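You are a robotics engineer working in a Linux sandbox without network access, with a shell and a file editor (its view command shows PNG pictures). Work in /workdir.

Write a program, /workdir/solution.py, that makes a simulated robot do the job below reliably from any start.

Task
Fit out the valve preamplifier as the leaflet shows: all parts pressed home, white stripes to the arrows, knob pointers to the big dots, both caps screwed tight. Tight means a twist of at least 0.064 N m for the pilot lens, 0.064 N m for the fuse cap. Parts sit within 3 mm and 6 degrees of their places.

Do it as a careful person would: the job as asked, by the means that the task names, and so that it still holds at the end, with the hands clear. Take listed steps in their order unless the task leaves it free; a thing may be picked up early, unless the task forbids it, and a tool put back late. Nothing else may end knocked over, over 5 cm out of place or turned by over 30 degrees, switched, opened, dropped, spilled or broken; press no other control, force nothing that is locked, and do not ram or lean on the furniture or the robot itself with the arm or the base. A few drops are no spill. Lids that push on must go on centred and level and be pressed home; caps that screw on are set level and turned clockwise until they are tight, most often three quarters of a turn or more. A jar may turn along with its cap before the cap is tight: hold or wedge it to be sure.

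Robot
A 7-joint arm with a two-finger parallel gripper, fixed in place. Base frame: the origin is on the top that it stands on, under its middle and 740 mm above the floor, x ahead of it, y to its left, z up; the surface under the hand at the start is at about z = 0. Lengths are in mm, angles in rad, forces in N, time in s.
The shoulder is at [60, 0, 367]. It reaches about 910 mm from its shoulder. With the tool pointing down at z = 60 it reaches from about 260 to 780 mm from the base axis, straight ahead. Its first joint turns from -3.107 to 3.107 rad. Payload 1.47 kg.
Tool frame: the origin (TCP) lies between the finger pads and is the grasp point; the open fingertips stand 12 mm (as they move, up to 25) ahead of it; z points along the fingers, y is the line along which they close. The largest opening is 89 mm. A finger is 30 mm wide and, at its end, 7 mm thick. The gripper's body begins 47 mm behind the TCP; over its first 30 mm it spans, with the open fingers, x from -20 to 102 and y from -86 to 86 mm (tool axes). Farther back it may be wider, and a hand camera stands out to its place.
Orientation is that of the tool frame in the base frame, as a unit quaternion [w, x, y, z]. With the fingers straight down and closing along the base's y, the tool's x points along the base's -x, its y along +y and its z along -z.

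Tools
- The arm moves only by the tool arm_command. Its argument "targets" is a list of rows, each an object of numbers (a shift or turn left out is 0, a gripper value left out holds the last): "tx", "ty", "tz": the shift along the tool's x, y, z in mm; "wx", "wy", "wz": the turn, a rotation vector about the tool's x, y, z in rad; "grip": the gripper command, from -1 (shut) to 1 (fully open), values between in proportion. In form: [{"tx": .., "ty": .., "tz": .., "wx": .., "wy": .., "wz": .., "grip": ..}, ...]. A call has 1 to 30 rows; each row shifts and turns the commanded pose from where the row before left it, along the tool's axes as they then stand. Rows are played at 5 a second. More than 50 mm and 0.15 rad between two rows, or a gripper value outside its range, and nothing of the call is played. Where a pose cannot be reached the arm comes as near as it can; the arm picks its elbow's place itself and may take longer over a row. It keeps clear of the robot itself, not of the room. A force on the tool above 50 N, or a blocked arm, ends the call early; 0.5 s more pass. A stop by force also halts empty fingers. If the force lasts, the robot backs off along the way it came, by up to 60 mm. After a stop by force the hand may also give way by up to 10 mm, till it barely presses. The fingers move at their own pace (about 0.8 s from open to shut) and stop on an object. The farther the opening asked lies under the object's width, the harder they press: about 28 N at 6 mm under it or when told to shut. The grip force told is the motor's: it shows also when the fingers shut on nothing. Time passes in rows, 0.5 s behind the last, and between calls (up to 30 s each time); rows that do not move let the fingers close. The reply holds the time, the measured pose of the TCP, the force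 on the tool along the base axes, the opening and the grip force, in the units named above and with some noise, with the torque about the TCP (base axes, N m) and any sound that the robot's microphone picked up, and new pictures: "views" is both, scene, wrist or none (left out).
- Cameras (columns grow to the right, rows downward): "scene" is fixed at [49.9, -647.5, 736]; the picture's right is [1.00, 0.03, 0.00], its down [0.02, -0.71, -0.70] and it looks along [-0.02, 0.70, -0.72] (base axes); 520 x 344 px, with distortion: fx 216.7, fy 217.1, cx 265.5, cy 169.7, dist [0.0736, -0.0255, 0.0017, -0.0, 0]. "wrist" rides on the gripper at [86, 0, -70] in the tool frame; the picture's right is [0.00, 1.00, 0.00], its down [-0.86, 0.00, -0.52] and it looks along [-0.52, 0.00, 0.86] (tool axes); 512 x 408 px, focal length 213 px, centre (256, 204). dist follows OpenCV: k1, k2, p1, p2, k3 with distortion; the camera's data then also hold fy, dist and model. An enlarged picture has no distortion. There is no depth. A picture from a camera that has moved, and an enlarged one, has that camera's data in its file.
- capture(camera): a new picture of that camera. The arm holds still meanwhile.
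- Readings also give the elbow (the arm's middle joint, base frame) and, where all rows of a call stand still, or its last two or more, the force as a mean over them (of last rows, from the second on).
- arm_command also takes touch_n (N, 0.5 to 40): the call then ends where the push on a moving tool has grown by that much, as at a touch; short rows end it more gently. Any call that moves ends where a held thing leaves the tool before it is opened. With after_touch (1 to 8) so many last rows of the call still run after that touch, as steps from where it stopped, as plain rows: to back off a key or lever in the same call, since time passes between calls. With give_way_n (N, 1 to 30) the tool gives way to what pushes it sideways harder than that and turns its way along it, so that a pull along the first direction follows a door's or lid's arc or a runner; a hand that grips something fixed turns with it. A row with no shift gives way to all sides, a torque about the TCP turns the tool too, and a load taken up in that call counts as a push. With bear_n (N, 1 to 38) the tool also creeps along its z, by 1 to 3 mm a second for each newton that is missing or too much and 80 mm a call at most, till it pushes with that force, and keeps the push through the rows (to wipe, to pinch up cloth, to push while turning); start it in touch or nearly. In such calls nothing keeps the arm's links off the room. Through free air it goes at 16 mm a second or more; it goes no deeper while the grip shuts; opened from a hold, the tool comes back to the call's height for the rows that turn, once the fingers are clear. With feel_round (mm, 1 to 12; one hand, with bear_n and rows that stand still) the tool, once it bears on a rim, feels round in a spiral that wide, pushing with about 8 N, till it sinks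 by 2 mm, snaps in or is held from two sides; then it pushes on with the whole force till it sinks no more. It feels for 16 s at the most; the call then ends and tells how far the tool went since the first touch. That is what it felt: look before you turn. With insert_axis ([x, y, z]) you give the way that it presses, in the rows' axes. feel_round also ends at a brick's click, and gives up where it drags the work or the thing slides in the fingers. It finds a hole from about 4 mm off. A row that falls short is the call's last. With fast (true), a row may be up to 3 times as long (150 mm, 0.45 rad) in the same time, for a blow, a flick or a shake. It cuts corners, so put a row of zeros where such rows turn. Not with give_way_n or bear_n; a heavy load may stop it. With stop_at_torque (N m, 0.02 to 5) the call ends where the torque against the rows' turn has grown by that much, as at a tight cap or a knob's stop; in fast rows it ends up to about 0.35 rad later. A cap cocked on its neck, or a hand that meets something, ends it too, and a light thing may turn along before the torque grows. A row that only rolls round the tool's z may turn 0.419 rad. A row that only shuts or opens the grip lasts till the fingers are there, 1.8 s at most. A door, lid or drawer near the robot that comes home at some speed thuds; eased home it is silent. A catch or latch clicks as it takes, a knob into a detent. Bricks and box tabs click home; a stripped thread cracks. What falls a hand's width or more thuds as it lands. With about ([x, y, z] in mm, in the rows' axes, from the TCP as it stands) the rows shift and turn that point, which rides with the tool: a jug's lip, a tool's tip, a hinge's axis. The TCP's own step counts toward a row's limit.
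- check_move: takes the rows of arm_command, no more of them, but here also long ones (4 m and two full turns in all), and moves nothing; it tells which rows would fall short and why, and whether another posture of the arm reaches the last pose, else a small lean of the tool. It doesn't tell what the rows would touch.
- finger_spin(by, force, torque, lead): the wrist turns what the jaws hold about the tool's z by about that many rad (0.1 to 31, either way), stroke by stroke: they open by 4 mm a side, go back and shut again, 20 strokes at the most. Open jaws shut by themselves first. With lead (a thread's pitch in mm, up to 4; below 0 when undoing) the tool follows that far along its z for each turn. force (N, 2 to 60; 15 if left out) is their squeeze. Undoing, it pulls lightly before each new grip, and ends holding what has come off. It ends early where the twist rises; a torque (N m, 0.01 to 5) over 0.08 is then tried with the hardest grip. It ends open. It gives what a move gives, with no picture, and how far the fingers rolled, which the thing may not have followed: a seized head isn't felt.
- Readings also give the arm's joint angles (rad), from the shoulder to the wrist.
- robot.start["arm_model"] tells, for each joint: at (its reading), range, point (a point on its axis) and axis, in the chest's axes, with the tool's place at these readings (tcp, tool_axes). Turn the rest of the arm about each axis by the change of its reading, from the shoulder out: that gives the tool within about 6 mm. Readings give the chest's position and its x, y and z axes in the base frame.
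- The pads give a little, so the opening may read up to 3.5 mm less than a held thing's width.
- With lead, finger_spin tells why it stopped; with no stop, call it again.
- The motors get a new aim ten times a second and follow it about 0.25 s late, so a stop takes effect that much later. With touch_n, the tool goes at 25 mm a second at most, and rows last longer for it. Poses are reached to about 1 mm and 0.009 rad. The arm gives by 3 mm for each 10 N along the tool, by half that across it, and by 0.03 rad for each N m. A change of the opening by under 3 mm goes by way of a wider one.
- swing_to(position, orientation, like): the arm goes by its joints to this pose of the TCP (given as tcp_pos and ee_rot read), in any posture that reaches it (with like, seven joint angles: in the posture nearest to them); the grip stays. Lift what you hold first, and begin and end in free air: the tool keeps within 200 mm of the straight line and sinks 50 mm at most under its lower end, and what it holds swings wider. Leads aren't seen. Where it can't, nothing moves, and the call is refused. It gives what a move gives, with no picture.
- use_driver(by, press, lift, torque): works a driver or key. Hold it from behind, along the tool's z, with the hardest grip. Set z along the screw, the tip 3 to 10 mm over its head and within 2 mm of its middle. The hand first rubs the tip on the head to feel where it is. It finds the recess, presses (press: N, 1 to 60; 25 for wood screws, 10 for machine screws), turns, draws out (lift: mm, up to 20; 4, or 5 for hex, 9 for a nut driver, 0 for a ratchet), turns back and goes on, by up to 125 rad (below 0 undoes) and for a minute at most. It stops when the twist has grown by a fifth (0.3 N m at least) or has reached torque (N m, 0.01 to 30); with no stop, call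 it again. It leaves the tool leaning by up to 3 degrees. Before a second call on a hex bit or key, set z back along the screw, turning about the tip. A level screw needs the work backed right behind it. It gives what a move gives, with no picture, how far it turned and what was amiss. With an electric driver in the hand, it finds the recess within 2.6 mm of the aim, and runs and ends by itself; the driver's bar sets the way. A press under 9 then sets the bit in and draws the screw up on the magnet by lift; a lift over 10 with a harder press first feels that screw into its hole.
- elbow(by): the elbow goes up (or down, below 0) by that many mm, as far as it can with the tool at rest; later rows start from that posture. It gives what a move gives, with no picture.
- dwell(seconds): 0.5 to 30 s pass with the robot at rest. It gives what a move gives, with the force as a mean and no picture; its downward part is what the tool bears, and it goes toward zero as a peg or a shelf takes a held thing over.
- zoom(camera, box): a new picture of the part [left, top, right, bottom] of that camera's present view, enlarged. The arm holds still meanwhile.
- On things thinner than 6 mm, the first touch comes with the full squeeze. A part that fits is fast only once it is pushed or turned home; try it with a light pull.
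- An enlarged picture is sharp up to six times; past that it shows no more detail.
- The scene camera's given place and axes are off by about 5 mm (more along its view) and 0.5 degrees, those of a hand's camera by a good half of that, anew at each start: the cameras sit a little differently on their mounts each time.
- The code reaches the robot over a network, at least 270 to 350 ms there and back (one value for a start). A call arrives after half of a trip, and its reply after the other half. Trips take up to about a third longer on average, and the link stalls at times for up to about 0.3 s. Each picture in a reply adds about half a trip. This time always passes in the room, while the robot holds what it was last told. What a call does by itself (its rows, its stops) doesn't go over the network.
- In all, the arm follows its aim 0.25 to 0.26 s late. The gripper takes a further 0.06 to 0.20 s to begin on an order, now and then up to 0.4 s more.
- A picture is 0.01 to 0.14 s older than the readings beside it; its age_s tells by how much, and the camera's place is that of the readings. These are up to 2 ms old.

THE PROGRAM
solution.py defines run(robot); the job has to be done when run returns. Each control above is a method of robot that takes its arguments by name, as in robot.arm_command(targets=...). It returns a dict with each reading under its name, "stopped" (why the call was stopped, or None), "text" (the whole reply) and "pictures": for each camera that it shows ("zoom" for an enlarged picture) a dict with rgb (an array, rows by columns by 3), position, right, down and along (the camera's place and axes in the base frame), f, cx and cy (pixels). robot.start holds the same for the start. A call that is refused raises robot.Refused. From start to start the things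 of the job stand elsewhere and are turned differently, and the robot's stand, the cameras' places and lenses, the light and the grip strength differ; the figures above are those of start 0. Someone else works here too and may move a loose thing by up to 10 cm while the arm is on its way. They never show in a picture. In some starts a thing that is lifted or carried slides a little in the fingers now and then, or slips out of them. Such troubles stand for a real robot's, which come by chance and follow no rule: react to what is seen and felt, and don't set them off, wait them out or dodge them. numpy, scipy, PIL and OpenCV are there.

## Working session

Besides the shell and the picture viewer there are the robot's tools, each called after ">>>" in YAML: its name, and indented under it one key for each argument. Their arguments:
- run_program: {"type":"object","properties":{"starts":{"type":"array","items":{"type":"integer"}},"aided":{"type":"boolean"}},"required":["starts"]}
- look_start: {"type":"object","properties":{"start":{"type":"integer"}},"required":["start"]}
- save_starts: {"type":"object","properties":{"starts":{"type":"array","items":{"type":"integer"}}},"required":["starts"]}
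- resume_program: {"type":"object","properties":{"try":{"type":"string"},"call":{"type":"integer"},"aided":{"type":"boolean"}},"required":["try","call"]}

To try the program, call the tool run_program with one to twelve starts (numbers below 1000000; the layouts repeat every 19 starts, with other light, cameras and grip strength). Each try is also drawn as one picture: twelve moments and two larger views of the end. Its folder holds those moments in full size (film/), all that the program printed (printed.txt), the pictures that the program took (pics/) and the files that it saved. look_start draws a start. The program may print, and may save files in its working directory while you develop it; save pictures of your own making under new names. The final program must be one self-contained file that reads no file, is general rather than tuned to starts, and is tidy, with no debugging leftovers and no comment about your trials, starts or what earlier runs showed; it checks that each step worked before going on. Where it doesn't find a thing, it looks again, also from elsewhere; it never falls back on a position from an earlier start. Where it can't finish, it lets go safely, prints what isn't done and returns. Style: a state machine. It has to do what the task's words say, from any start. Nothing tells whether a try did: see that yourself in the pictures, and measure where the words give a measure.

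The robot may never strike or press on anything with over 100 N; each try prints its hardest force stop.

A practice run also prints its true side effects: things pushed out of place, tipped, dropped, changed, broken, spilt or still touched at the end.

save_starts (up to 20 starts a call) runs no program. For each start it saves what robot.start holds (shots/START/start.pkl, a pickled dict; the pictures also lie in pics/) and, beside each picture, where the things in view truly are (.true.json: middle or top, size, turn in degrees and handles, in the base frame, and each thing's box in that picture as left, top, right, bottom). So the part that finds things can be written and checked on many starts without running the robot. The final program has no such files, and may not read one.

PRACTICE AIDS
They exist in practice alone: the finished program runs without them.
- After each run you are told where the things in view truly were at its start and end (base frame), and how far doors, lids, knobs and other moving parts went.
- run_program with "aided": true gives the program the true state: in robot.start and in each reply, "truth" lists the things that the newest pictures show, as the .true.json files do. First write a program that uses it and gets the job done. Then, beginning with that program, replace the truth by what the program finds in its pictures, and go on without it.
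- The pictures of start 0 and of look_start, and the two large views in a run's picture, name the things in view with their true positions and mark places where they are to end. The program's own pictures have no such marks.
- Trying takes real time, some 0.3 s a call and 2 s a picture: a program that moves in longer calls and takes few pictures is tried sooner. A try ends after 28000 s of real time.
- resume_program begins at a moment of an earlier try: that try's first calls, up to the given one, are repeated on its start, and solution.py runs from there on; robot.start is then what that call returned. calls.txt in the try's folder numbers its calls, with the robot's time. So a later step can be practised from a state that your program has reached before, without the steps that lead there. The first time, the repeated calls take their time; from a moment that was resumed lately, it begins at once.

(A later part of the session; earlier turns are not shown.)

```bash
cd /workdir; ls runs | tail -15; cat tmp/build.sh tmp/mk.sh tmp/brief.sh; wc -l src/*
```

```text
030_start220
030_start221
030_start224
030_start226
030_start245
031_start247
031_start249
031_start253
031_start254
031_start256
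031_start258
031_start259
031_start262
031_start263
031_start264
cd /workdir; cat src/*.py > tmp/sol.py
cd /workdir; sh tmp/build.sh; cat tmp/sol.py $1 > solution.py
# brief log
grep -v "^ still there\|^ seated\|^ trim\|straighten \[.*\] -> \[[^]]*\]$" $1/debug.txt | sed -E 's/straighten \[[^]]*\] -> \[[^]]*\]//; s/ +/ /g; s/\[ /[/g; s/\(.(power valve|fuse cap|black knob|red knob|pre valve|fuse|bulb|lens|shield|rectifier|input transformer|output transformer)., .([0-9.]+)., .([0-9.]+).\)/\1:\2\/\3/g; s/\.0,/,/g; s/\.0\]/]/g' | cut -c1-${2:-170}
   131 src/00_head.py
   205 src/10_arm.py
   142 src/15_solids.py
   201 src/20_vision.py
   217 src/25_fixtures.py
   150 src/30_parts.py
   191 src/35_finding.py
   168 src/45_workplace.py
   254 src/50_grips.py
    78 src/55_pushes.py
   198 src/60_pilot.py
   191 src/65_eye.py
   436 src/70_job.py
  2562 total
```

```bash
cd /workdir; ls runs/031_start264; for s in 249 253 264; do echo == $s; grep -n -i "above 50\|force stop\|stopped by force\|stop by force" runs/031_start$s/texts.txt | cut -c1-400; done; for s in 247 249 253 254 256 258 259 262 263 264; do echo == $s; cat runs/031_start$s/printed.txt | cut -c1-200 | tail -8; done
```

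```text
calls.txt
debug.txt
film
film.png
log.pk
pics
printed.txt
solution.py
texts.txt
== 249
== 253
== 264
== 247
fitted 19 t 1994.9 cpu 190 MB 231
== 249
fitted 19 t 1709.2 cpu 120 MB 223
== 253
fitted 19 t 1848.8 cpu 143 MB 233
== 254
fitted 19 t 1659.0 cpu 126 MB 230
== 256
fitted 19 t 1883.4 cpu 183 MB 224
== 258
fitted 19 t 1783.0 cpu 118 MB 235
== 259
fitted 19 t 1678.5 cpu 131 MB 236
== 262
fitted 19 t 1547.7 cpu 114 MB 217
== 263
fitted 19 t 1730.3 cpu 130 MB 233
== 264
fitted 19 t 1976.8 cpu 166 MB 230
```

```bash
cd /workdir; cat src/00_head.py src/10_arm.py
```

```text
"""Fits out the valve preamplifier in the order of its leaflet.

Lengths are in mm, angles in rad, forces in N; places are in the base frame
unless a name says otherwise.
"""
import re
from collections import Counter
from contextlib import suppress
from copy import copy
from dataclasses import dataclass, replace
from enum import Enum, auto
from functools import cached_property, lru_cache
from itertools import islice, product

import cv2
import numpy as np
from scipy import ndimage
from scipy.spatial.transform import Rotation

cv2.setNumThreads(1)

# ------------------------------------------------------------------ geometry

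X, Y, Z = np.eye(3)
DEG = np.pi / 180
SIDES = np.arange(36) * 10 * DEG


def vec(*values):
    return np.array(values, float)


def norm(v):
    return np.linalg.norm(v, axis=-1)


def unit(v):
    return v / np.maximum(norm(v), 1e-9)[..., None]


def dot(a, b):
    return np.sum(a * b, -1)


def square_to(way, v):
    """What is left of v without its part along this unit vector."""
    return v - way * dot(v, way)[..., None]


def wrap(angle):
    return (angle + np.pi) % (2 * np.pi) - np.pi


def turn(rotvec):
    return Rotation.from_rotvec(np.reshape(rotvec, (-1, 3))).as_matrix().reshape(np.shape(rotvec) + (3,))


def rotvec_of(matrix):
    return Rotation.from_matrix(matrix).as_rotvec()


def heading_of(v):
    return np.arctan2(v[..., 1], v[..., 0])


def level(heading):
    """The level unit vector with this heading."""
    return np.stack([np.cos(heading), np.sin(heading), 0 * heading], -1)


def angle_between(a, b):
    return np.arccos(np.clip(dot(unit(a), unit(b)), -1, 1))


def axes_from(z, x):
    """Axes whose z is given and whose x is as near as can be to the one given."""
    z = unit(z)
    x = square_to(z, x)
    x = unit(x if norm(x) > 1e-6 else np.cross(z, Y if abs(z[1]) < 0.9 else X))
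    return np.column_stack([x, np.cross(z, x), z])


class Pose:
    """A place p and axes R."""

    def __init__(self, p=(0, 0, 0), R=None):
        self.p = np.array(p, float)
        self.R = np.eye(3) if R is None else np.array(R, float)

    def __matmul__(self, other):
        return Pose(self.p + self.R @ other.p, self.R @ other.R)

    def inverse(self):
        return Pose(-self.R.T @ self.p, self.R.T)

    def out(self, points):
        return np.asarray(points) @ self.R.T + self.p

    def into(self, points):
        return (np.asarray(points) - self.p) @ self.R

    def shifted(self, by):
        return Pose(self.p + by, self.R)

    def nudged(self, step):
        """Shifted by step[:3] and turned in place by the rotation vector step[3:]."""
        return Pose(self.p + step[:3], turn(step[3:]) @ self.R)

    def blend(self, other, share):
        return self.nudged(share * np.r_[other.p - self.p, rotvec_of(other.R @ self.R.T)])

    def gap(self, other):
        return norm(other.p - self.p), norm(rotvec_of(other.R @ self.R.T))


def upright(p, heading=0.0):
    return Pose(p, turn(Z * heading))


def alike(a, b):
    return norm(a.p - b.p) < 40 and np.sum(a.R * b.R) > 2.95


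def unlike(choices, poses_of):
    """These choices without those whose poses are nearly those of an earlier one."""
    kept = []
    for choice in choices:
        poses = poses_of(choice)
        if not any(all(map(alike, poses, earlier)) for earlier in kept):
            kept.append(poses)
            yield choice


# ----------------------------------------------------------------------- arm

SHOULDER = vec(60, 0, 367)
UPPER_ARM, FOREARM, WRIST_OFFSET, FLANGE = 297.7, 351.2, 76.0, 247.0
NEAREST_UPRIGHT, NEAREST_FLIPPED = 224.0, 152.0
SHUT, FULL_OPENING = 1.0, 88.8
LENS_PLACE = vec(86, 0, -70)
LENS_AXES = np.array([[0, 1, 0], [-0.8564, 0, -0.5164], [-0.5164, 0, 0.8564]]).T
STRAIGHT_DOWN = np.diag([-1.0, 1, -1])


def bearing(p):
    return heading_of(p - SHOULDER)


def stretch(p):
    return norm((p - SHOULDER)[..., :2])


def wrist_axes(side, roll, lean):
    """Tool axes from a bearing, and a roll and a lean counted from it. At roll 0 the camera looks outward."""
    return turn(np.multiply.outer(side, Z)) @ turn(lean) @ turn(np.multiply.outer(roll, Z)) @ STRAIGHT_DOWN


def wrist_parts(p, R):
    """The roll and the lean of these tool axes at this place."""
    axes = turn(np.multiply.outer(-bearing(p), Z)) @ R
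    lean = unit(np.cross(-Z, axes[..., 2])) * angle_between(-Z, axes[..., 2])[..., None]
    return heading_of(-(turn(-lean) @ axes)[..., 0]) % (2 * np.pi), lean


def links(p, R):
    """Roughly how the arm stands for these poses of the tool: where its wrist is, the way of its forearm,
    the way from the wrist to the tool's axis, and how far the wrist bends away from its dead point."""
    tool = R[..., 2]
    flange = p - FLANGE * tool - SHOULDER
    offset = outward = unit(square_to(tool, level(heading_of(flange))))
    for _ in range(3):
        wrist = flange - WRIST_OFFSET * offset
        span = norm(wrist) + 1e-6
        drop = np.arccos(np.clip((span ** 2 + FOREARM ** 2 - UPPER_ARM ** 2) / (2 * span * FOREARM), -1, 1))
        pitch = np.arcsin(wrist[..., 2] / span) - drop - 12.7 * DEG
        forearm = np.cos(pitch)[..., None] * level(heading_of(wrist)) + np.sin(pitch)[..., None] * Z
        bend = dot(forearm, outward)
        offset = unit(square_to(tool, forearm) + outward * np.maximum(0.5 - bend, 0)[..., None])
    return SHOULDER + wrist, forearm, offset, bend


def joint_room(p, R):
    """The room left to stretch the arm and to fold it, from its base, and to roll, lean and bend its wrist; 1 is ample."""
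    tool, back = R[..., 2], -R[..., 0]
    wrist, _, offset, bend = links(p, R)
    roll, lean = wrist_parts(p, R)
    roll = roll + wrap(np.arctan2(dot(np.cross(back, offset), tool), dot(back, offset)) - roll)
    span, folded = norm(wrist - SHOULDER), 135 + 500 * np.clip(0.1 - bend, 0, 0.32)
    return np.stack([(UPPER_ARM + FOREARM - 3 - span) / 50, (span - folded) / 50, (stretch(p - FLANGE * tool) - 170) / 50,
                     (np.pi - np.abs(roll - np.pi) - 0.35) / 0.6, (1.25 - norm(lean)) / 0.9, np.maximum(bend + 0.6, 0.3)])


def strain(p, R):
    """How awkward these poses are for the arm: from 0, to infinite where it cannot take them."""
    room = joint_room(p, R)
    return np.where(room.min(0) > 0, np.sum((1 - np.minimum(room, 1)) ** 2, 0), np.inf)


def needs_flip(p, R):
    """Whether the tool is upright and so near the robot that the wrist has to stand on its far side."""
    return (stretch(p) < NEAREST_UPRIGHT) & (R[..., 2, 2] < -0.99)


def strain_with_flip(p, R):
    flips = (stretch(p) > NEAREST_FLIPPED - 3) & (np.abs(wrist_parts(p, R)[0] - 5) < 0.35)
    return np.where(needs_flip(p, R), np.where(flips, 0.8, np.inf), strain(p, R))


def arc(start, goal):
    """Poses along a swing round the base on which the wrist keeps off its end stop."""
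    def spread(pose):
        roll, lean = wrist_parts(pose.p, pose.R)
        return np.r_[stretch(pose.p), bearing(pose.p), pose.p[2], roll, lean]

    first, last = spread(start), spread(goal)
    change = np.abs(last - first)
    way = np.hypot(norm(change[[0, 2]]), change[1] * max(first[0], last[0]))
    count = int(max(way / 46, (abs(last[1] + last[3] - first[1] - first[3]) + norm(change[4:])) / 0.14)) + 1
    return [Pose(SHOULDER * vec(1, 1, 0) + radius * level(side) + z * Z, wrist_axes(side, roll, lean))
            for radius, side, z, roll, *lean in np.linspace(first, last, count + 1)[1:]]


class Arm:
    """Moves the tool. Every move is counted from the measured pose, so that errors do not add up."""

    def __init__(self, robot):
        self.robot = robot
        self.reply, self.model = robot.start, robot.start["arm_model"]
        self.news = ""

    @property
    def pose(self):
        w, x, y, z = self.reply["ee_rot"]
        return Pose(self.reply["tcp_pos"], Rotation.from_quat([x, y, z, w]).as_matrix())

    @property
    def force(self):
        return np.array(self.reply["ft_force"], float)

    @property
    def width(self):
        return float(self.reply["width"])

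    @property
    def joints(self):
        return np.array(self.reply["joint angles"], float)

    def pose_at(self, joints):
        """Where the tool is with these joint angles."""
        model, pose = self.model, Pose(SHOULDER * Z)
        for angle, point, axis in zip(joints - model["at"], np.array(model["point"]), np.array(model["axis"])):
            pose = pose @ Pose(point, turn(axis * angle)) @ Pose(-point)
        return pose @ Pose(model["tcp"], np.transpose(model["tool_axes"]))

    def call(self, control, **arguments):
        """Works one of the robot's controls; tells whether nothing hindered it."""
        self.reply = getattr(self.robot, control)(**arguments)
        self.news += self.reply["text"]
        return not self.hindrance

    @property
    def hindrance(self):
        return self.reply["stopped"] or next((words for words in ("out of reach", "leant on something") if words in self.reply["text"]), None)

    def rows(self, poses, step=48.0, roll=0.148):
        """The rows that lead in straight legs through these poses."""
        rows, at = [], self.pose
        for goal in poses:
            shift, angle = at.gap(goal)
            count = max(int(np.ceil(max(shift / step, angle / roll))), 1)
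            for here in [at.blend(goal, (k + 1) / count) for k in range(count)]:
                move = at.inverse() @ here
                rows.append(dict(zip(("tx", "ty", "tz", "wx", "wy", "wz"), map(float, np.r_[move.p, rotvec_of(move.R)]))))
                at = here
        return rows

    def follow(self, poses, step=48.0, opening=None, **options):
        """Goes through these poses; tells whether nothing stopped it."""
        rows = self.rows(poses, step)
        if opening is not None:
            rows[0].update(self.grip_row(opening))
        return all(self.call("arm_command", targets=rows[first:first + 30], **options) for first in range(0, len(rows), 30))

    def shift(self, by, step=48.0, **options):
        return self.follow([self.pose.shifted(by)], step, **options)

    def swing(self, joints):
        """Goes through free air to these joint angles, if the robot finds a way."""
        pose = self.pose_at(joints)
        x, y, z, w = Rotation.from_matrix(pose.R).as_quat()
        with suppress(self.robot.Refused):
            self.call("swing_to", position=pose.p.tolist(), orientation=[w, x, y, z], like=joints.tolist())

    def course_to(self, joints):
        """The poses of the tool on the joints' direct way to these angles."""
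        return [self.pose_at(via) for via in np.linspace(self.joints, joints, 25)[1:]]

    def close_in(self, goal, way, stations, step=8.0, **options):
        """Nears a pose from along this way, halting at these distances to put its course right."""
        return all(self.follow([goal.shifted(way * distance)], step, **options) for distance in stations)

    def trim(self, goal, **options):
        """Takes out what the joints' friction has left of a miss across the upright."""
        for _ in range(5):
            print("", (self.pose.p - goal.p)[:2].round(1), end="")  # DEBUG
            if norm((self.pose.p - goal.p)[:2]) > 0.4 and not self.follow([self.pose.blend(goal, 0.7)], **options):
                return False
        return True

    def roll_back(self, axes):
        """Rolls the tool on the spot till it has these axes again."""
        angle = heading_of((self.pose.R.T @ axes)[:, 0])
        count = int(abs(angle) / 0.4) + 1
        return self.call("arm_command", targets=[{"wz": float(angle / count)}] * count)

    def ease_off(self):
        """Takes back the push that the arm's springiness holds."""
        for _ in range(5):
            if norm(self.force) > 3:
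                self.shift(self.force * 0.25)

    @staticmethod
    def grip_row(opening):
        return {"grip": float(np.clip(2 * opening / FULL_OPENING - 1, -1, 1))}

    def grip(self, opening):
        self.call("arm_command", targets=[self.grip_row(opening)])

    def can_follow(self, opening, *legs):
        """Asks the robot whether, with this opening, it can go through these lists of poses one after the other."""
        some = [leg[k] for leg in legs for k in np.unique(np.linspace(len(leg) - 1, 0, 28 // len(legs)).round().astype(int))]
        rows = [{**row, **self.grip_row(opening)} for row in self.rows(some, 4000.0, 3.2)]
        try:
            return "every row is in reach" in self.robot.check_move(targets=rows)["text"]
        except self.robot.Refused:
            return len(legs) > 1 and self.can_follow(opening, *legs[:-1])
```

```bash
cd /workdir; cat src/70_job.py
```

```text
# ----------------------------------------------------------------------- job

class State(Enum):
    SURVEY = auto()
    CHOOSE = auto()
    SEARCH = auto()
    LOOK = auto()
    PLAN = auto()
    MAKE_ROOM = auto()
    SHIFT_CHASSIS = auto()
    PICK = auto()
    CARRY = auto()
    PUT = auto()
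    TIGHTEN = auto()
    PRESS = auto()
    CHECK = auto()
    RECOVER = auto()
    REPLAN = auto()
    FINISH = auto()
    END = auto()


MOST_LOOKS, MOST_SEARCHES, MOST_SETBACKS, MOST_MOVES, MOST_CHASSIS_SHIFTS, MOST_REFITS = 20, 3, 6, 6, 8, 2
HIGHEST_COST, COST_OF_FAILURE = 9.0, 1.5
SEATING_FORCE, LIFTING_FORCE = 11.0, 20.0
TIGHT_TORQUE, THREAD_PITCH, STROKE, LEAST_SCREWING, MOST_SCREWING = 0.1, 1.5, 2.0, 8.5, 24.0
MOST_TWIST, MOST_HEIGHT = 4.5 * DEG, 2.2


class Job:
    """The state machine. Each state has a method of its name, which gives the next state."""

    def __init__(self, robot):
        self.arm, self.place = Arm(robot), Workplace()
        self.pilot = Pilot(self.arm, self.place)
        self.eye = Eye(self.pilot)
        self.seat = self.part = self.plan = self.held = None
        self.early, self.stuck, self.failed = [], [], []
        self.tries, self.screwed, self.setbacks, self.pressed = Counter(), Counter(), 0, False

    def run(self):
        state = State.SURVEY
        while state is not State.END:
            try:
                state = getattr(self, "on_" + state.name.lower())()
            except (Trouble, self.arm.robot.Refused) as trouble:
                print(f"{state.name.lower()}: {trouble}")
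                self.setbacks += 1
                self.failed += [self.plan] * (state in (State.PICK, State.CARRY, State.PUT))
                state = State.END if state is State.FINISH else State.RECOVER if self.setbacks <= MOST_SETBACKS else State.FINISH

    def may_try(self, what, most):
        """Counts a try at something; tells whether it is one of the first so many."""
        self.tries[what] += 1
        return self.tries[what] <= most

    # Finding the next part and a way to move it

    def on_survey(self):
        if not self.eye.survey():
            return State.FINISH
        self.early = hemmed_in_later(self.place)
        print("early", [part.kind for part in self.early])  # DEBUG
        return State.CHOOSE

    def on_choose(self):
        """Takes up an open seat of the first step that is not done, and a part for it."""
        place = self.place
        open_ = place.open_seats()
        if not open_:
            return State.FINISH
        step = next(step for step in STEPS if open_[0] in step)
        self.seat = min((seat for seat in step if seat in open_), key=lambda seat: self.tries[seat] // 4)
        self.setbacks, self.stuck = 0, []
        if place.lack_of_room(place.chassis.pose) > 2 and self.may_try((step[0], "shift"), 1):
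            return State.SHIFT_CHASSIS
        loose = place.loose()
        self.part = next(iter([part for part in loose if part in self.early] + [part for part in loose if part.kind == self.seat.kind]), None)
        print("==", self.seat.name, "t", round(self.arm.reply["t"]))  # DEBUG
        return State.LOOK if self.part else State.SEARCH

    def on_search(self):
        """Looks over the whole bench again for the part that the seat needs."""
        kind = self.seat.kind
        if not self.may_try(kind, MOST_SEARCHES):
            return State.FINISH
        self.eye.seek_everywhere(kind, SWEEPS[self.tries[kind] % 2])
        return State.CHOOSE

    def on_look(self):
        if not self.may_try(self.seat, MOST_LOOKS):
            return State.FINISH
        guess, self.part = self.part, self.eye.study(self.part)
        self.place.forget(guess)
        if self.part:
            self.place.note(self.part)
        if self.part and self.part.kind == guess.kind:
            return State.PLAN
        if guess.sure or (guess.merit > 0.14 and not guess.fallen):
            self.eye.seek(guess.kind, guess.middle, 130)
        return State.CHOOSE

    def on_plan(self):
        """Finds a way to bring the part to its seat, or else to a place from which it can be taken better."""
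        planner, part = Planner(self.place, self.part), self.part
        wanted = part.kind == self.seat.kind and part.marked
        choices = [(lambda: seat_targets(self.place, self.seat) * wanted, 0), (planner.standing_targets, 1.3), (planner.lying_targets, 4.2)]
        for again in (False, True):
            self.pilot.straighten(anyway=again)
            self.plan, bound = None, HIGHEST_COST
            for targets, least in choices[:1 if part.moves >= MOST_MOVES else 2 if part.stands else 3]:
                if bound > least + 0.7 * part.moves:
                    better = sorted((plan for plan in planner.plans(targets()) if self.rating(plan) < bound), key=self.rating)
                    self.plan = next(filter(self.is_possible, better), self.plan)
                    bound = self.rating(self.plan) if self.plan else bound
            if self.plan:
                g = part.pose.inverse() @ self.plan.take  # DEBUG
                print(" plan %.1f" % self.plan.cost, "seat" if self.plan.target.seat else self.plan.target.pose.p.round(), "slant %.0f" % (angle_between(g.R[:, 2], -Z) / DEG), "gap", self.plan.gap, "w", self.plan.width)  # DEBUG
                return State.PICK
        print(" no plan; take cost %.1f" % planner.take_cost)  # DEBUG
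        LOG.append(("noplan", world_of(self.place), part))  # DEBUG
        return State.MAKE_ROOM

    def rating(self, plan):
        """A plan's cost, and more for each one like it that has failed."""
        return plan.cost + COST_OF_FAILURE * sum(alike(plan.take, other.take) or alike(plan.put, other.put) for other in self.failed)

    def hovers(self, plan):
        """The poses above where the part is taken and where it is put, at which the hand's swings end."""
        relief, hand = self.pilot.relief(), hand_points(round(plan.opening))
        load = (plan.put.inverse() @ plan.goal).out(self.part.shape.skin())
        return (self.pilot.hover(plan.take.shifted(40 * way_out(plan.take.R)), hand, relief),
                self.pilot.hover(plan.put.shifted(Z * (plan.target.depth + 25)), np.r_[hand, load], relief))

    def is_possible(self, plan):
        first, second = self.hovers(plan)
        second, last = (self.pilot.flipping_pose(second),) * 2 if needs_flip(second.p, second.R) else (second, plan.put)
        relief, hand = self.pilot.relief(), hand_points(round(plan.opening))
        legs = [self.pilot.route(*ends, hand, relief) for ends in ((self.arm.pose, first), (first, second))]
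        return all(legs) and self.arm.can_follow(plan.opening, legs[0] + [plan.take], legs[1] + [last])

    # Making room

    def on_make_room(self):
        """Frees a part that cannot be taken: by moving a neighbour first, or else by pushing the part."""
        place, part = self.place, self.part
        self.stuck.append(part)
        enough = min(Planner(place, part).take_cost, HIGHEST_COST - 2) - 1
        for other in sorted((other for other in place.loose() if other not in self.stuck), key=lambda other: norm(other.middle - part.middle))[:4]:
            if Planner(place, part, place.solids([part, other])).take_cost < enough:
                print(" neighbour", other.kind)  # DEBUG
                self.part = other
                return State.LOOK
        for part in [part for part in self.stuck if part in place.loose()]:
            outcome = self.shove(part_pushes(place, part), 12)
            if outcome:
                place.forget(part)
                self.part = replace(part, pose=outcome, fallen=True)
                place.note(self.part)
                return State.LOOK
        return State.CHOOSE

    def on_shift_chassis(self):
        """Pushes the chassis a little, as a seat is too near the robot."""
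        place, chassis = self.place, self.place.chassis
        outcome = self.shove(chassis_pushes(place), 40)
        if outcome is None:
            return State.CHOOSE
        chassis.pose = outcome
        if not self.eye.find_again(chassis):
            raise Trouble("the chassis is not to be seen")
        print(" lack %.1f" % place.lack_of_room(chassis.pose), place.chassis_home.gap(chassis.pose))  # DEBUG
        return State.SHIFT_CHASSIS if place.lack_of_room(chassis.pose) > 2 and self.may_try("shift", MOST_CHASSIS_SHIFTS) else State.CHOOSE

    def shove(self, pushes, force):
        """Does the first of these pushes that the arm can do; gives its outcome, or None if there is none."""
        arm, pilot, hand = self.arm, self.pilot, hand_points(SHUT)
        pilot.straighten(anyway=True)
        for push in pushes[:12]:
            back, relief = -push.start.R[:, 2], pilot.relief()
            route = pilot.route(arm.pose, pilot.hover(push.start.shifted(40 * back), hand, relief), hand, relief)
            if route and arm.can_follow(SHUT, route + [push.start], [push.start.shifted(push.shift)]):
                print(" push %.1f" % push.cost, push.start.p.round(), push.shift.round(), back.round(2))  # DEBUG
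                pilot.travel(route[-1], SHUT)
                if not arm.close_in(push.start, back, (40,), 20.0) or not arm.close_in(push.start, back, (15, 0), touch_n=6):
                    raise Trouble(f"the fingers met something on their way to a push: {arm.hindrance}")
                end = push.start.shifted(push.shift)
                for _ in range(4):
                    if arm.pose.gap(end)[0] < 3 or not arm.follow([end], 4.0, touch_n=force):
                        break
                    print(" pushed", (arm.pose.p - push.start.p).round(1), arm.force, arm.hindrance)  # DEBUG
                print(" pushed", (arm.pose.p - push.start.p).round(1), arm.force, arm.hindrance)  # DEBUG
                arm.ease_off()
                arm.close_in(arm.pose.shifted(-5 * unit(push.shift)), back, (0, 40), 10.0)
                pilot.rise()
                return push.outcome
        print(" no push among", len(pushes))  # DEBUG
        return None

    # Moving a part

    def on_pick(self):
        arm, plan = self.arm, self.plan
        self.pilot.travel(self.hovers(plan)[0], plan.opening)
        part = self.eye.still_there(self.part)
        if part is None and self.may_try(("doubt", *np.round(self.part.middle / 25)), 1):
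            return State.LOOK
        part = part or self.part
        take, way = part.pose @ self.part.pose.inverse() @ plan.take, way_out(plan.take.R)
        if arm.close_in(take, way, (40,), 20.0):
            arm.close_in(take, way, (20, 4, 1, 0), touch_n=6)
        if norm(arm.pose.p - take.p) > 3:
            raise Trouble(f"the fingers did not get to the {part.kind}: {arm.hindrance}")
        if part.sink:
            arm.follow([take.shifted(-Z * 2)], 1.0, touch_n=2)
        arm.ease_off()
        print(" take miss", (arm.pose.p - take.p).round(1), end="")  # DEBUG
        arm.grip(0)
        print(" width", arm.width, "force", arm.force, arm.reply["grip_force"])  # DEBUG
        if not self.holds():
            arm.grip(plan.opening)
            raise Trouble(f"the fingers did not close on the {part.kind}")
        self.place.forget(self.part)
        self.hold(replace(part, pose=between_pads(arm.pose.inverse() @ part.pose)))
        self.eye.hand_picture(self.held)  # DEBUG
        if plan.target.screwed and norm(part.pose.p - plan.goal.p) < 7:
            return State.TIGHTEN
        if not arm.shift(way * 30, 10.0, touch_n=LIFTING_FORCE):
            raise Trouble(f"the {part.kind} did not come up: {arm.hindrance}")
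        return State.CARRY

    def hold(self, part):
        """Notes what is in the hand, in the tool's frame."""
        self.held, self.place.in_hand = part, part and part.kind
        self.pilot.load = part.pose.out(part.shape.skin()) if part else np.zeros((0, 3))

    def holds(self):
        return -4.5 < self.arm.width - self.plan.width < 5

    def let_go(self):
        """Opens the fingers a little and draws them off the part."""
        arm = self.arm
        arm.ease_off()
        arm.grip(self.plan.width + 2 * RELEASE_GAP)
        self.hold(None)
        arm.shift(way_out(arm.pose.R) * 30, 10.0)
        self.pilot.rise()

    @property
    def carried(self):
        """The part in the hand, in the base frame."""
        return replace(self.held, pose=self.arm.pose @ self.held.pose)

    @property
    def put_pose(self):
        return self.plan.goal @ self.held.pose.inverse()

    def height_left(self):
        return self.arm.pose.p[2] - self.put_pose.p[2]

    def on_carry(self):
        """Brings the part just above its target, and measures there where that is and how the part sits in the hand."""
        arm, plan, target, fixture = self.arm, self.plan, self.plan.target, self.plan.target.fixture
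        if target.screwed and not needs_flip(plan.put.p, plan.put.R):
            self.pilot.straighten(True, bearing(plan.put.p))
        self.pilot.go_above(self.put_pose.shifted(Z * (target.depth + 25)))
        if fixture and not self.eye.stayed(fixture, self.carried.solid):
            before, aimed_at = fixture.pose, plan.goal
            if not self.eye.find_again(fixture):
                raise Trouble(f"the place for the {self.held.kind} is not to be seen")
            plan.goal = fixture.pose @ before.inverse() @ aimed_at
            if norm(plan.goal.p - aimed_at.p) > 10:
                raise Trouble(f"the place for the {self.held.kind} has moved")
            self.pilot.go_above(self.put_pose.shifted(Z * (target.depth + 25)))
        if not arm.close_in(self.put_pose, Z, (target.depth + 20,), touch_n=5) or not self.holds():
            raise Trouble(f"the {self.held.kind} did not arrive above its place")
        before = self.put_pose
        self.hold(self.eye.in_hand(self.held))
        shift, twist = before.gap(self.put_pose)
        if shift > 6 or twist > 7 * DEG:
            raise Trouble(f"the {self.held.kind} has shifted in the fingers")
        return State.PUT

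    def on_put(self):
        arm, target, put = self.arm, self.plan.target, self.put_pose
        snaps, arm.news = target.snaps, ""

        def arrived():
            return "heard: snap" in arm.news if snaps else self.height_left() < 2.5

        free = arm.close_in(put, Z, (target.depth + 9, target.depth + 4), touch_n=5)
        print(" trim", end="")  # DEBUG
        free = free and arm.trim(put.shifted(Z * (target.depth + 3)), touch_n=5)
        if free and arm.close_in(put, Z, np.arange(17, target.depth - 6, 20)[::-1], 4.0, touch_n=5):
            arm.follow([put.shifted(-Z * (6 if snaps else 0 if target.short else 3))], 1.5, touch_n=SEATING_FORCE if snaps else 3)
        print(" put", (arm.pose.p - put.p).round(1), arm.force, "snap" in arm.news, end="")  # DEBUG
        if target.depth and not arrived() and self.holds():
            if self.height_left() < 4:
                arm.follow([put.shifted(-Z * 9)], 1.5, touch_n=SEATING_FORCE)
            else:
                arm.ease_off()
                arm.call("arm_command", targets=[{}] * 3, bear_n=SEATING_FORCE, feel_round=4, insert_axis=(-Z @ arm.pose.R).tolist())
            print(" felt", (arm.pose.p - put.p).round(1), arm.force, "snap" in arm.news, str(arm.reply["stopped"])[:90], end="")  # DEBUG
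        print()  # DEBUG
        if not self.holds() or not (arrived() or self.height_left() < 5):
            self.held.marked &= not self.held.shape.has_pins
            raise Trouble(f"the {self.held.kind} did not go in")
        if target.screwed:
            return State.TIGHTEN
        if not target.seat:
            self.place.note(replace(self.held, pose=self.plan.rest, moves=self.held.moves + 1))
            self.let_go()
            return State.CHOOSE
        home = snaps and arrived()
        self.leave_in_seat()
        return State.CHECK if home else State.PRESS

    def leave_in_seat(self):
        self.place.fitted.append(self.seat)
        self.failed, self.pressed = [], False
        self.let_go()

    def on_tighten(self):
        """Screws a cap down, a stroke at a time. One that binds early or never gets tight is taken off again."""
        arm, seat = self.arm, self.seat
        arm.ease_off()
        start = Pose(np.r_[self.put_pose.p[:2], arm.pose.p[2]], arm.pose.R)
        for _ in range(int(MOST_SCREWING / STROKE)):
            went_on = arm.call("finger_spin", by=STROKE, lead=THREAD_PITCH, torque=TIGHT_TORQUE, force=20)
            self.screwed[seat] += abs(float(re.search(r"fingers rolled: (\S+)", arm.reply["text"])[1]))
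            print(" spin", (arm.pose.p - self.put_pose.p).round(1), "%.2f" % self.screwed[seat], arm.reply["stopped"], arm.reply["joint angles"])  # DEBUG
            if "rose" in arm.reply["text"]:
                break
            if not went_on or norm((start.p - arm.pose.p)[:2]) > 4 or arm.pose.p[2] < start.p[2] - 10:
                self.leave_in_seat()
                self.eye.find_again(self.place.chassis)
                return self.reopen_seat(self.place.fitted_part(seat))
            arm.roll_back(start.R)
            if norm((start.p - arm.pose.p)[:2]) > 1.5:
                arm.follow([arm.pose.blend(Pose([*start.p[:2], arm.pose.p[2]], start.R), 0.7)], 4.0, touch_n=8)
        least = LEAST_SCREWING if self.may_try((seat, "screw"), 1) else LEAST_SCREWING / 2
        if "rose to the torque" in arm.reply["text"] and self.screwed[seat] > least:
            self.leave_in_seat()
            return State.CHECK
        arm.call("finger_spin", by=-min(self.screwed.pop(seat) + 4, 30), lead=-THREAD_PITCH, force=30)
        arm.grip(0)
        raise Trouble(f"the {self.held.kind} did not screw down as it should")

    # Making sure

    def on_press(self):
        """Presses a part home from above with the fingers shut, and feels how high it stands."""
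        arm, part = self.arm, self.place.fitted_part(self.seat)
        press, self.pressed = press_pose(self.place, part), True
        if press is None:
            return State.CHECK
        self.pilot.go_above(press.shifted(Z * 30), SHUT)
        if arm.close_in(press, Z, (20, 14), touch_n=5):
            arm.follow([press.shifted(-Z * 8)], 1.5, touch_n=SEATING_FORCE + 4 if self.seat.snaps else 5)
        height = arm.pose.p[2] - press.p[2]
        print(" pressed", (arm.pose.p - press.p).round(1), arm.force)  # DEBUG
        arm.follow([press.shifted(Z * 50)], 20.0)
        arm.grip(50)
        if abs(height) < MOST_HEIGHT + 1:
            return State.CHECK
        return self.reopen_seat(replace(part, pose=part.pose.shifted(Z * max(height, 0))))

    def on_check(self):
        """Looks whether the part sits home and, if it has a mark, faces the right way."""
        due, seen = self.place.fitted_part(self.seat), self.eye.inspect(self.seat)
        if not self.pressed and not self.seat.screwed and (seen is None or seen.pose.p[2] > due.pose.p[2] + MOST_HEIGHT):
            return State.PRESS
        if seen and seen.marked and due.pose.gap(seen.pose)[1] > MOST_TWIST and self.may_try((self.seat, "refit"), MOST_REFITS):
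            return self.reopen_seat(due)
        return State.CHOOSE

    def reopen_seat(self, part):
        """Counts what is in the seat as a loose part again."""
        print(f"the {self.seat.name} does not sit right")
        self.place.fitted.remove(self.seat)
        self.part = replace(part, sure=True, merit=1.0, fallen=True)
        self.place.note(self.part)
        return State.LOOK

    # When something has gone wrong

    def on_recover(self):
        """Backs off, and goes on from how things then stand."""
        arm, place = self.arm, self.place
        lost, lost_at = place.in_hand if self.held and not self.holds() else None, arm.pose.p
        print(" recover", arm.pose.p.round(), arm.force, arm.width, arm.reply["stopped"], arm.reply["joint angles"], self.held and off_truth(self.carried))  # DEBUG
        if lost:
            self.hold(None)
        if not arm.shift((Z if self.held else way_out(arm.pose.R)) * 40, 10.0, touch_n=LIFTING_FORCE) and self.held:
            place.note(replace(self.carried, fallen=True))
            self.let_go()
        if not place.chassis:
            return State.SURVEY
        self.pilot.rise()
        self.pilot.straighten(anyway=True)
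        if lost:
            self.eye.seek(lost, lost_at, 200)
        return State.REPLAN if self.held else State.CHOOSE

    def on_replan(self):
        """Finds a new way for the part in the hand: to its seat once more, after that to some free place."""
        planner, tool, width = Planner(self.place, self.carried), self.arm.pose, self.plan.width
        again = self.plan.target.seat is not None and self.held.marked and self.setbacks < 3
        choices = [lambda: seat_targets(self.place, self.seat) * again, planner.standing_targets, planner.lying_targets]
        plans = next(filter(None, (planner.plans_as_held(tool, width, targets()) for targets in choices)), None)
        if not plans:
            return State.FINISH
        self.plan = min(plans, key=lambda plan: plan.cost + COST_OF_FAILURE * sum(alike(plan.put, other.put) for other in self.failed))
        print(" replan %.1f" % self.plan.cost, "seat" if self.plan.target.seat else self.plan.goal.p.round())  # DEBUG
        return State.CARRY

    def on_finish(self):
        """Lets go, takes the hand clear, and says what is not done."""
        undone = [seat.name for seat in self.place.open_seats()]
        print("Not done: " + ", ".join(undone) if undone else "All parts are fitted.")
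        if self.held:
            self.arm.shift(-Z * self.arm.pose.p[2], 10.0, touch_n=4)
            self.let_go()
        self.arm.shift(Z * max(260 - self.arm.pose.p[2], 0))
        return State.END


def between_pads(pose):
    """A pose in the tool's frame as the closing pads leave it: centred between them, its axis along them."""
    return Pose(pose.p * vec(1, 0, 1), axes_from(pose.R[:, 2] * vec(1, 0, 1), pose.R[:, 0]))


def run(robot):
    Job(robot).run()
```

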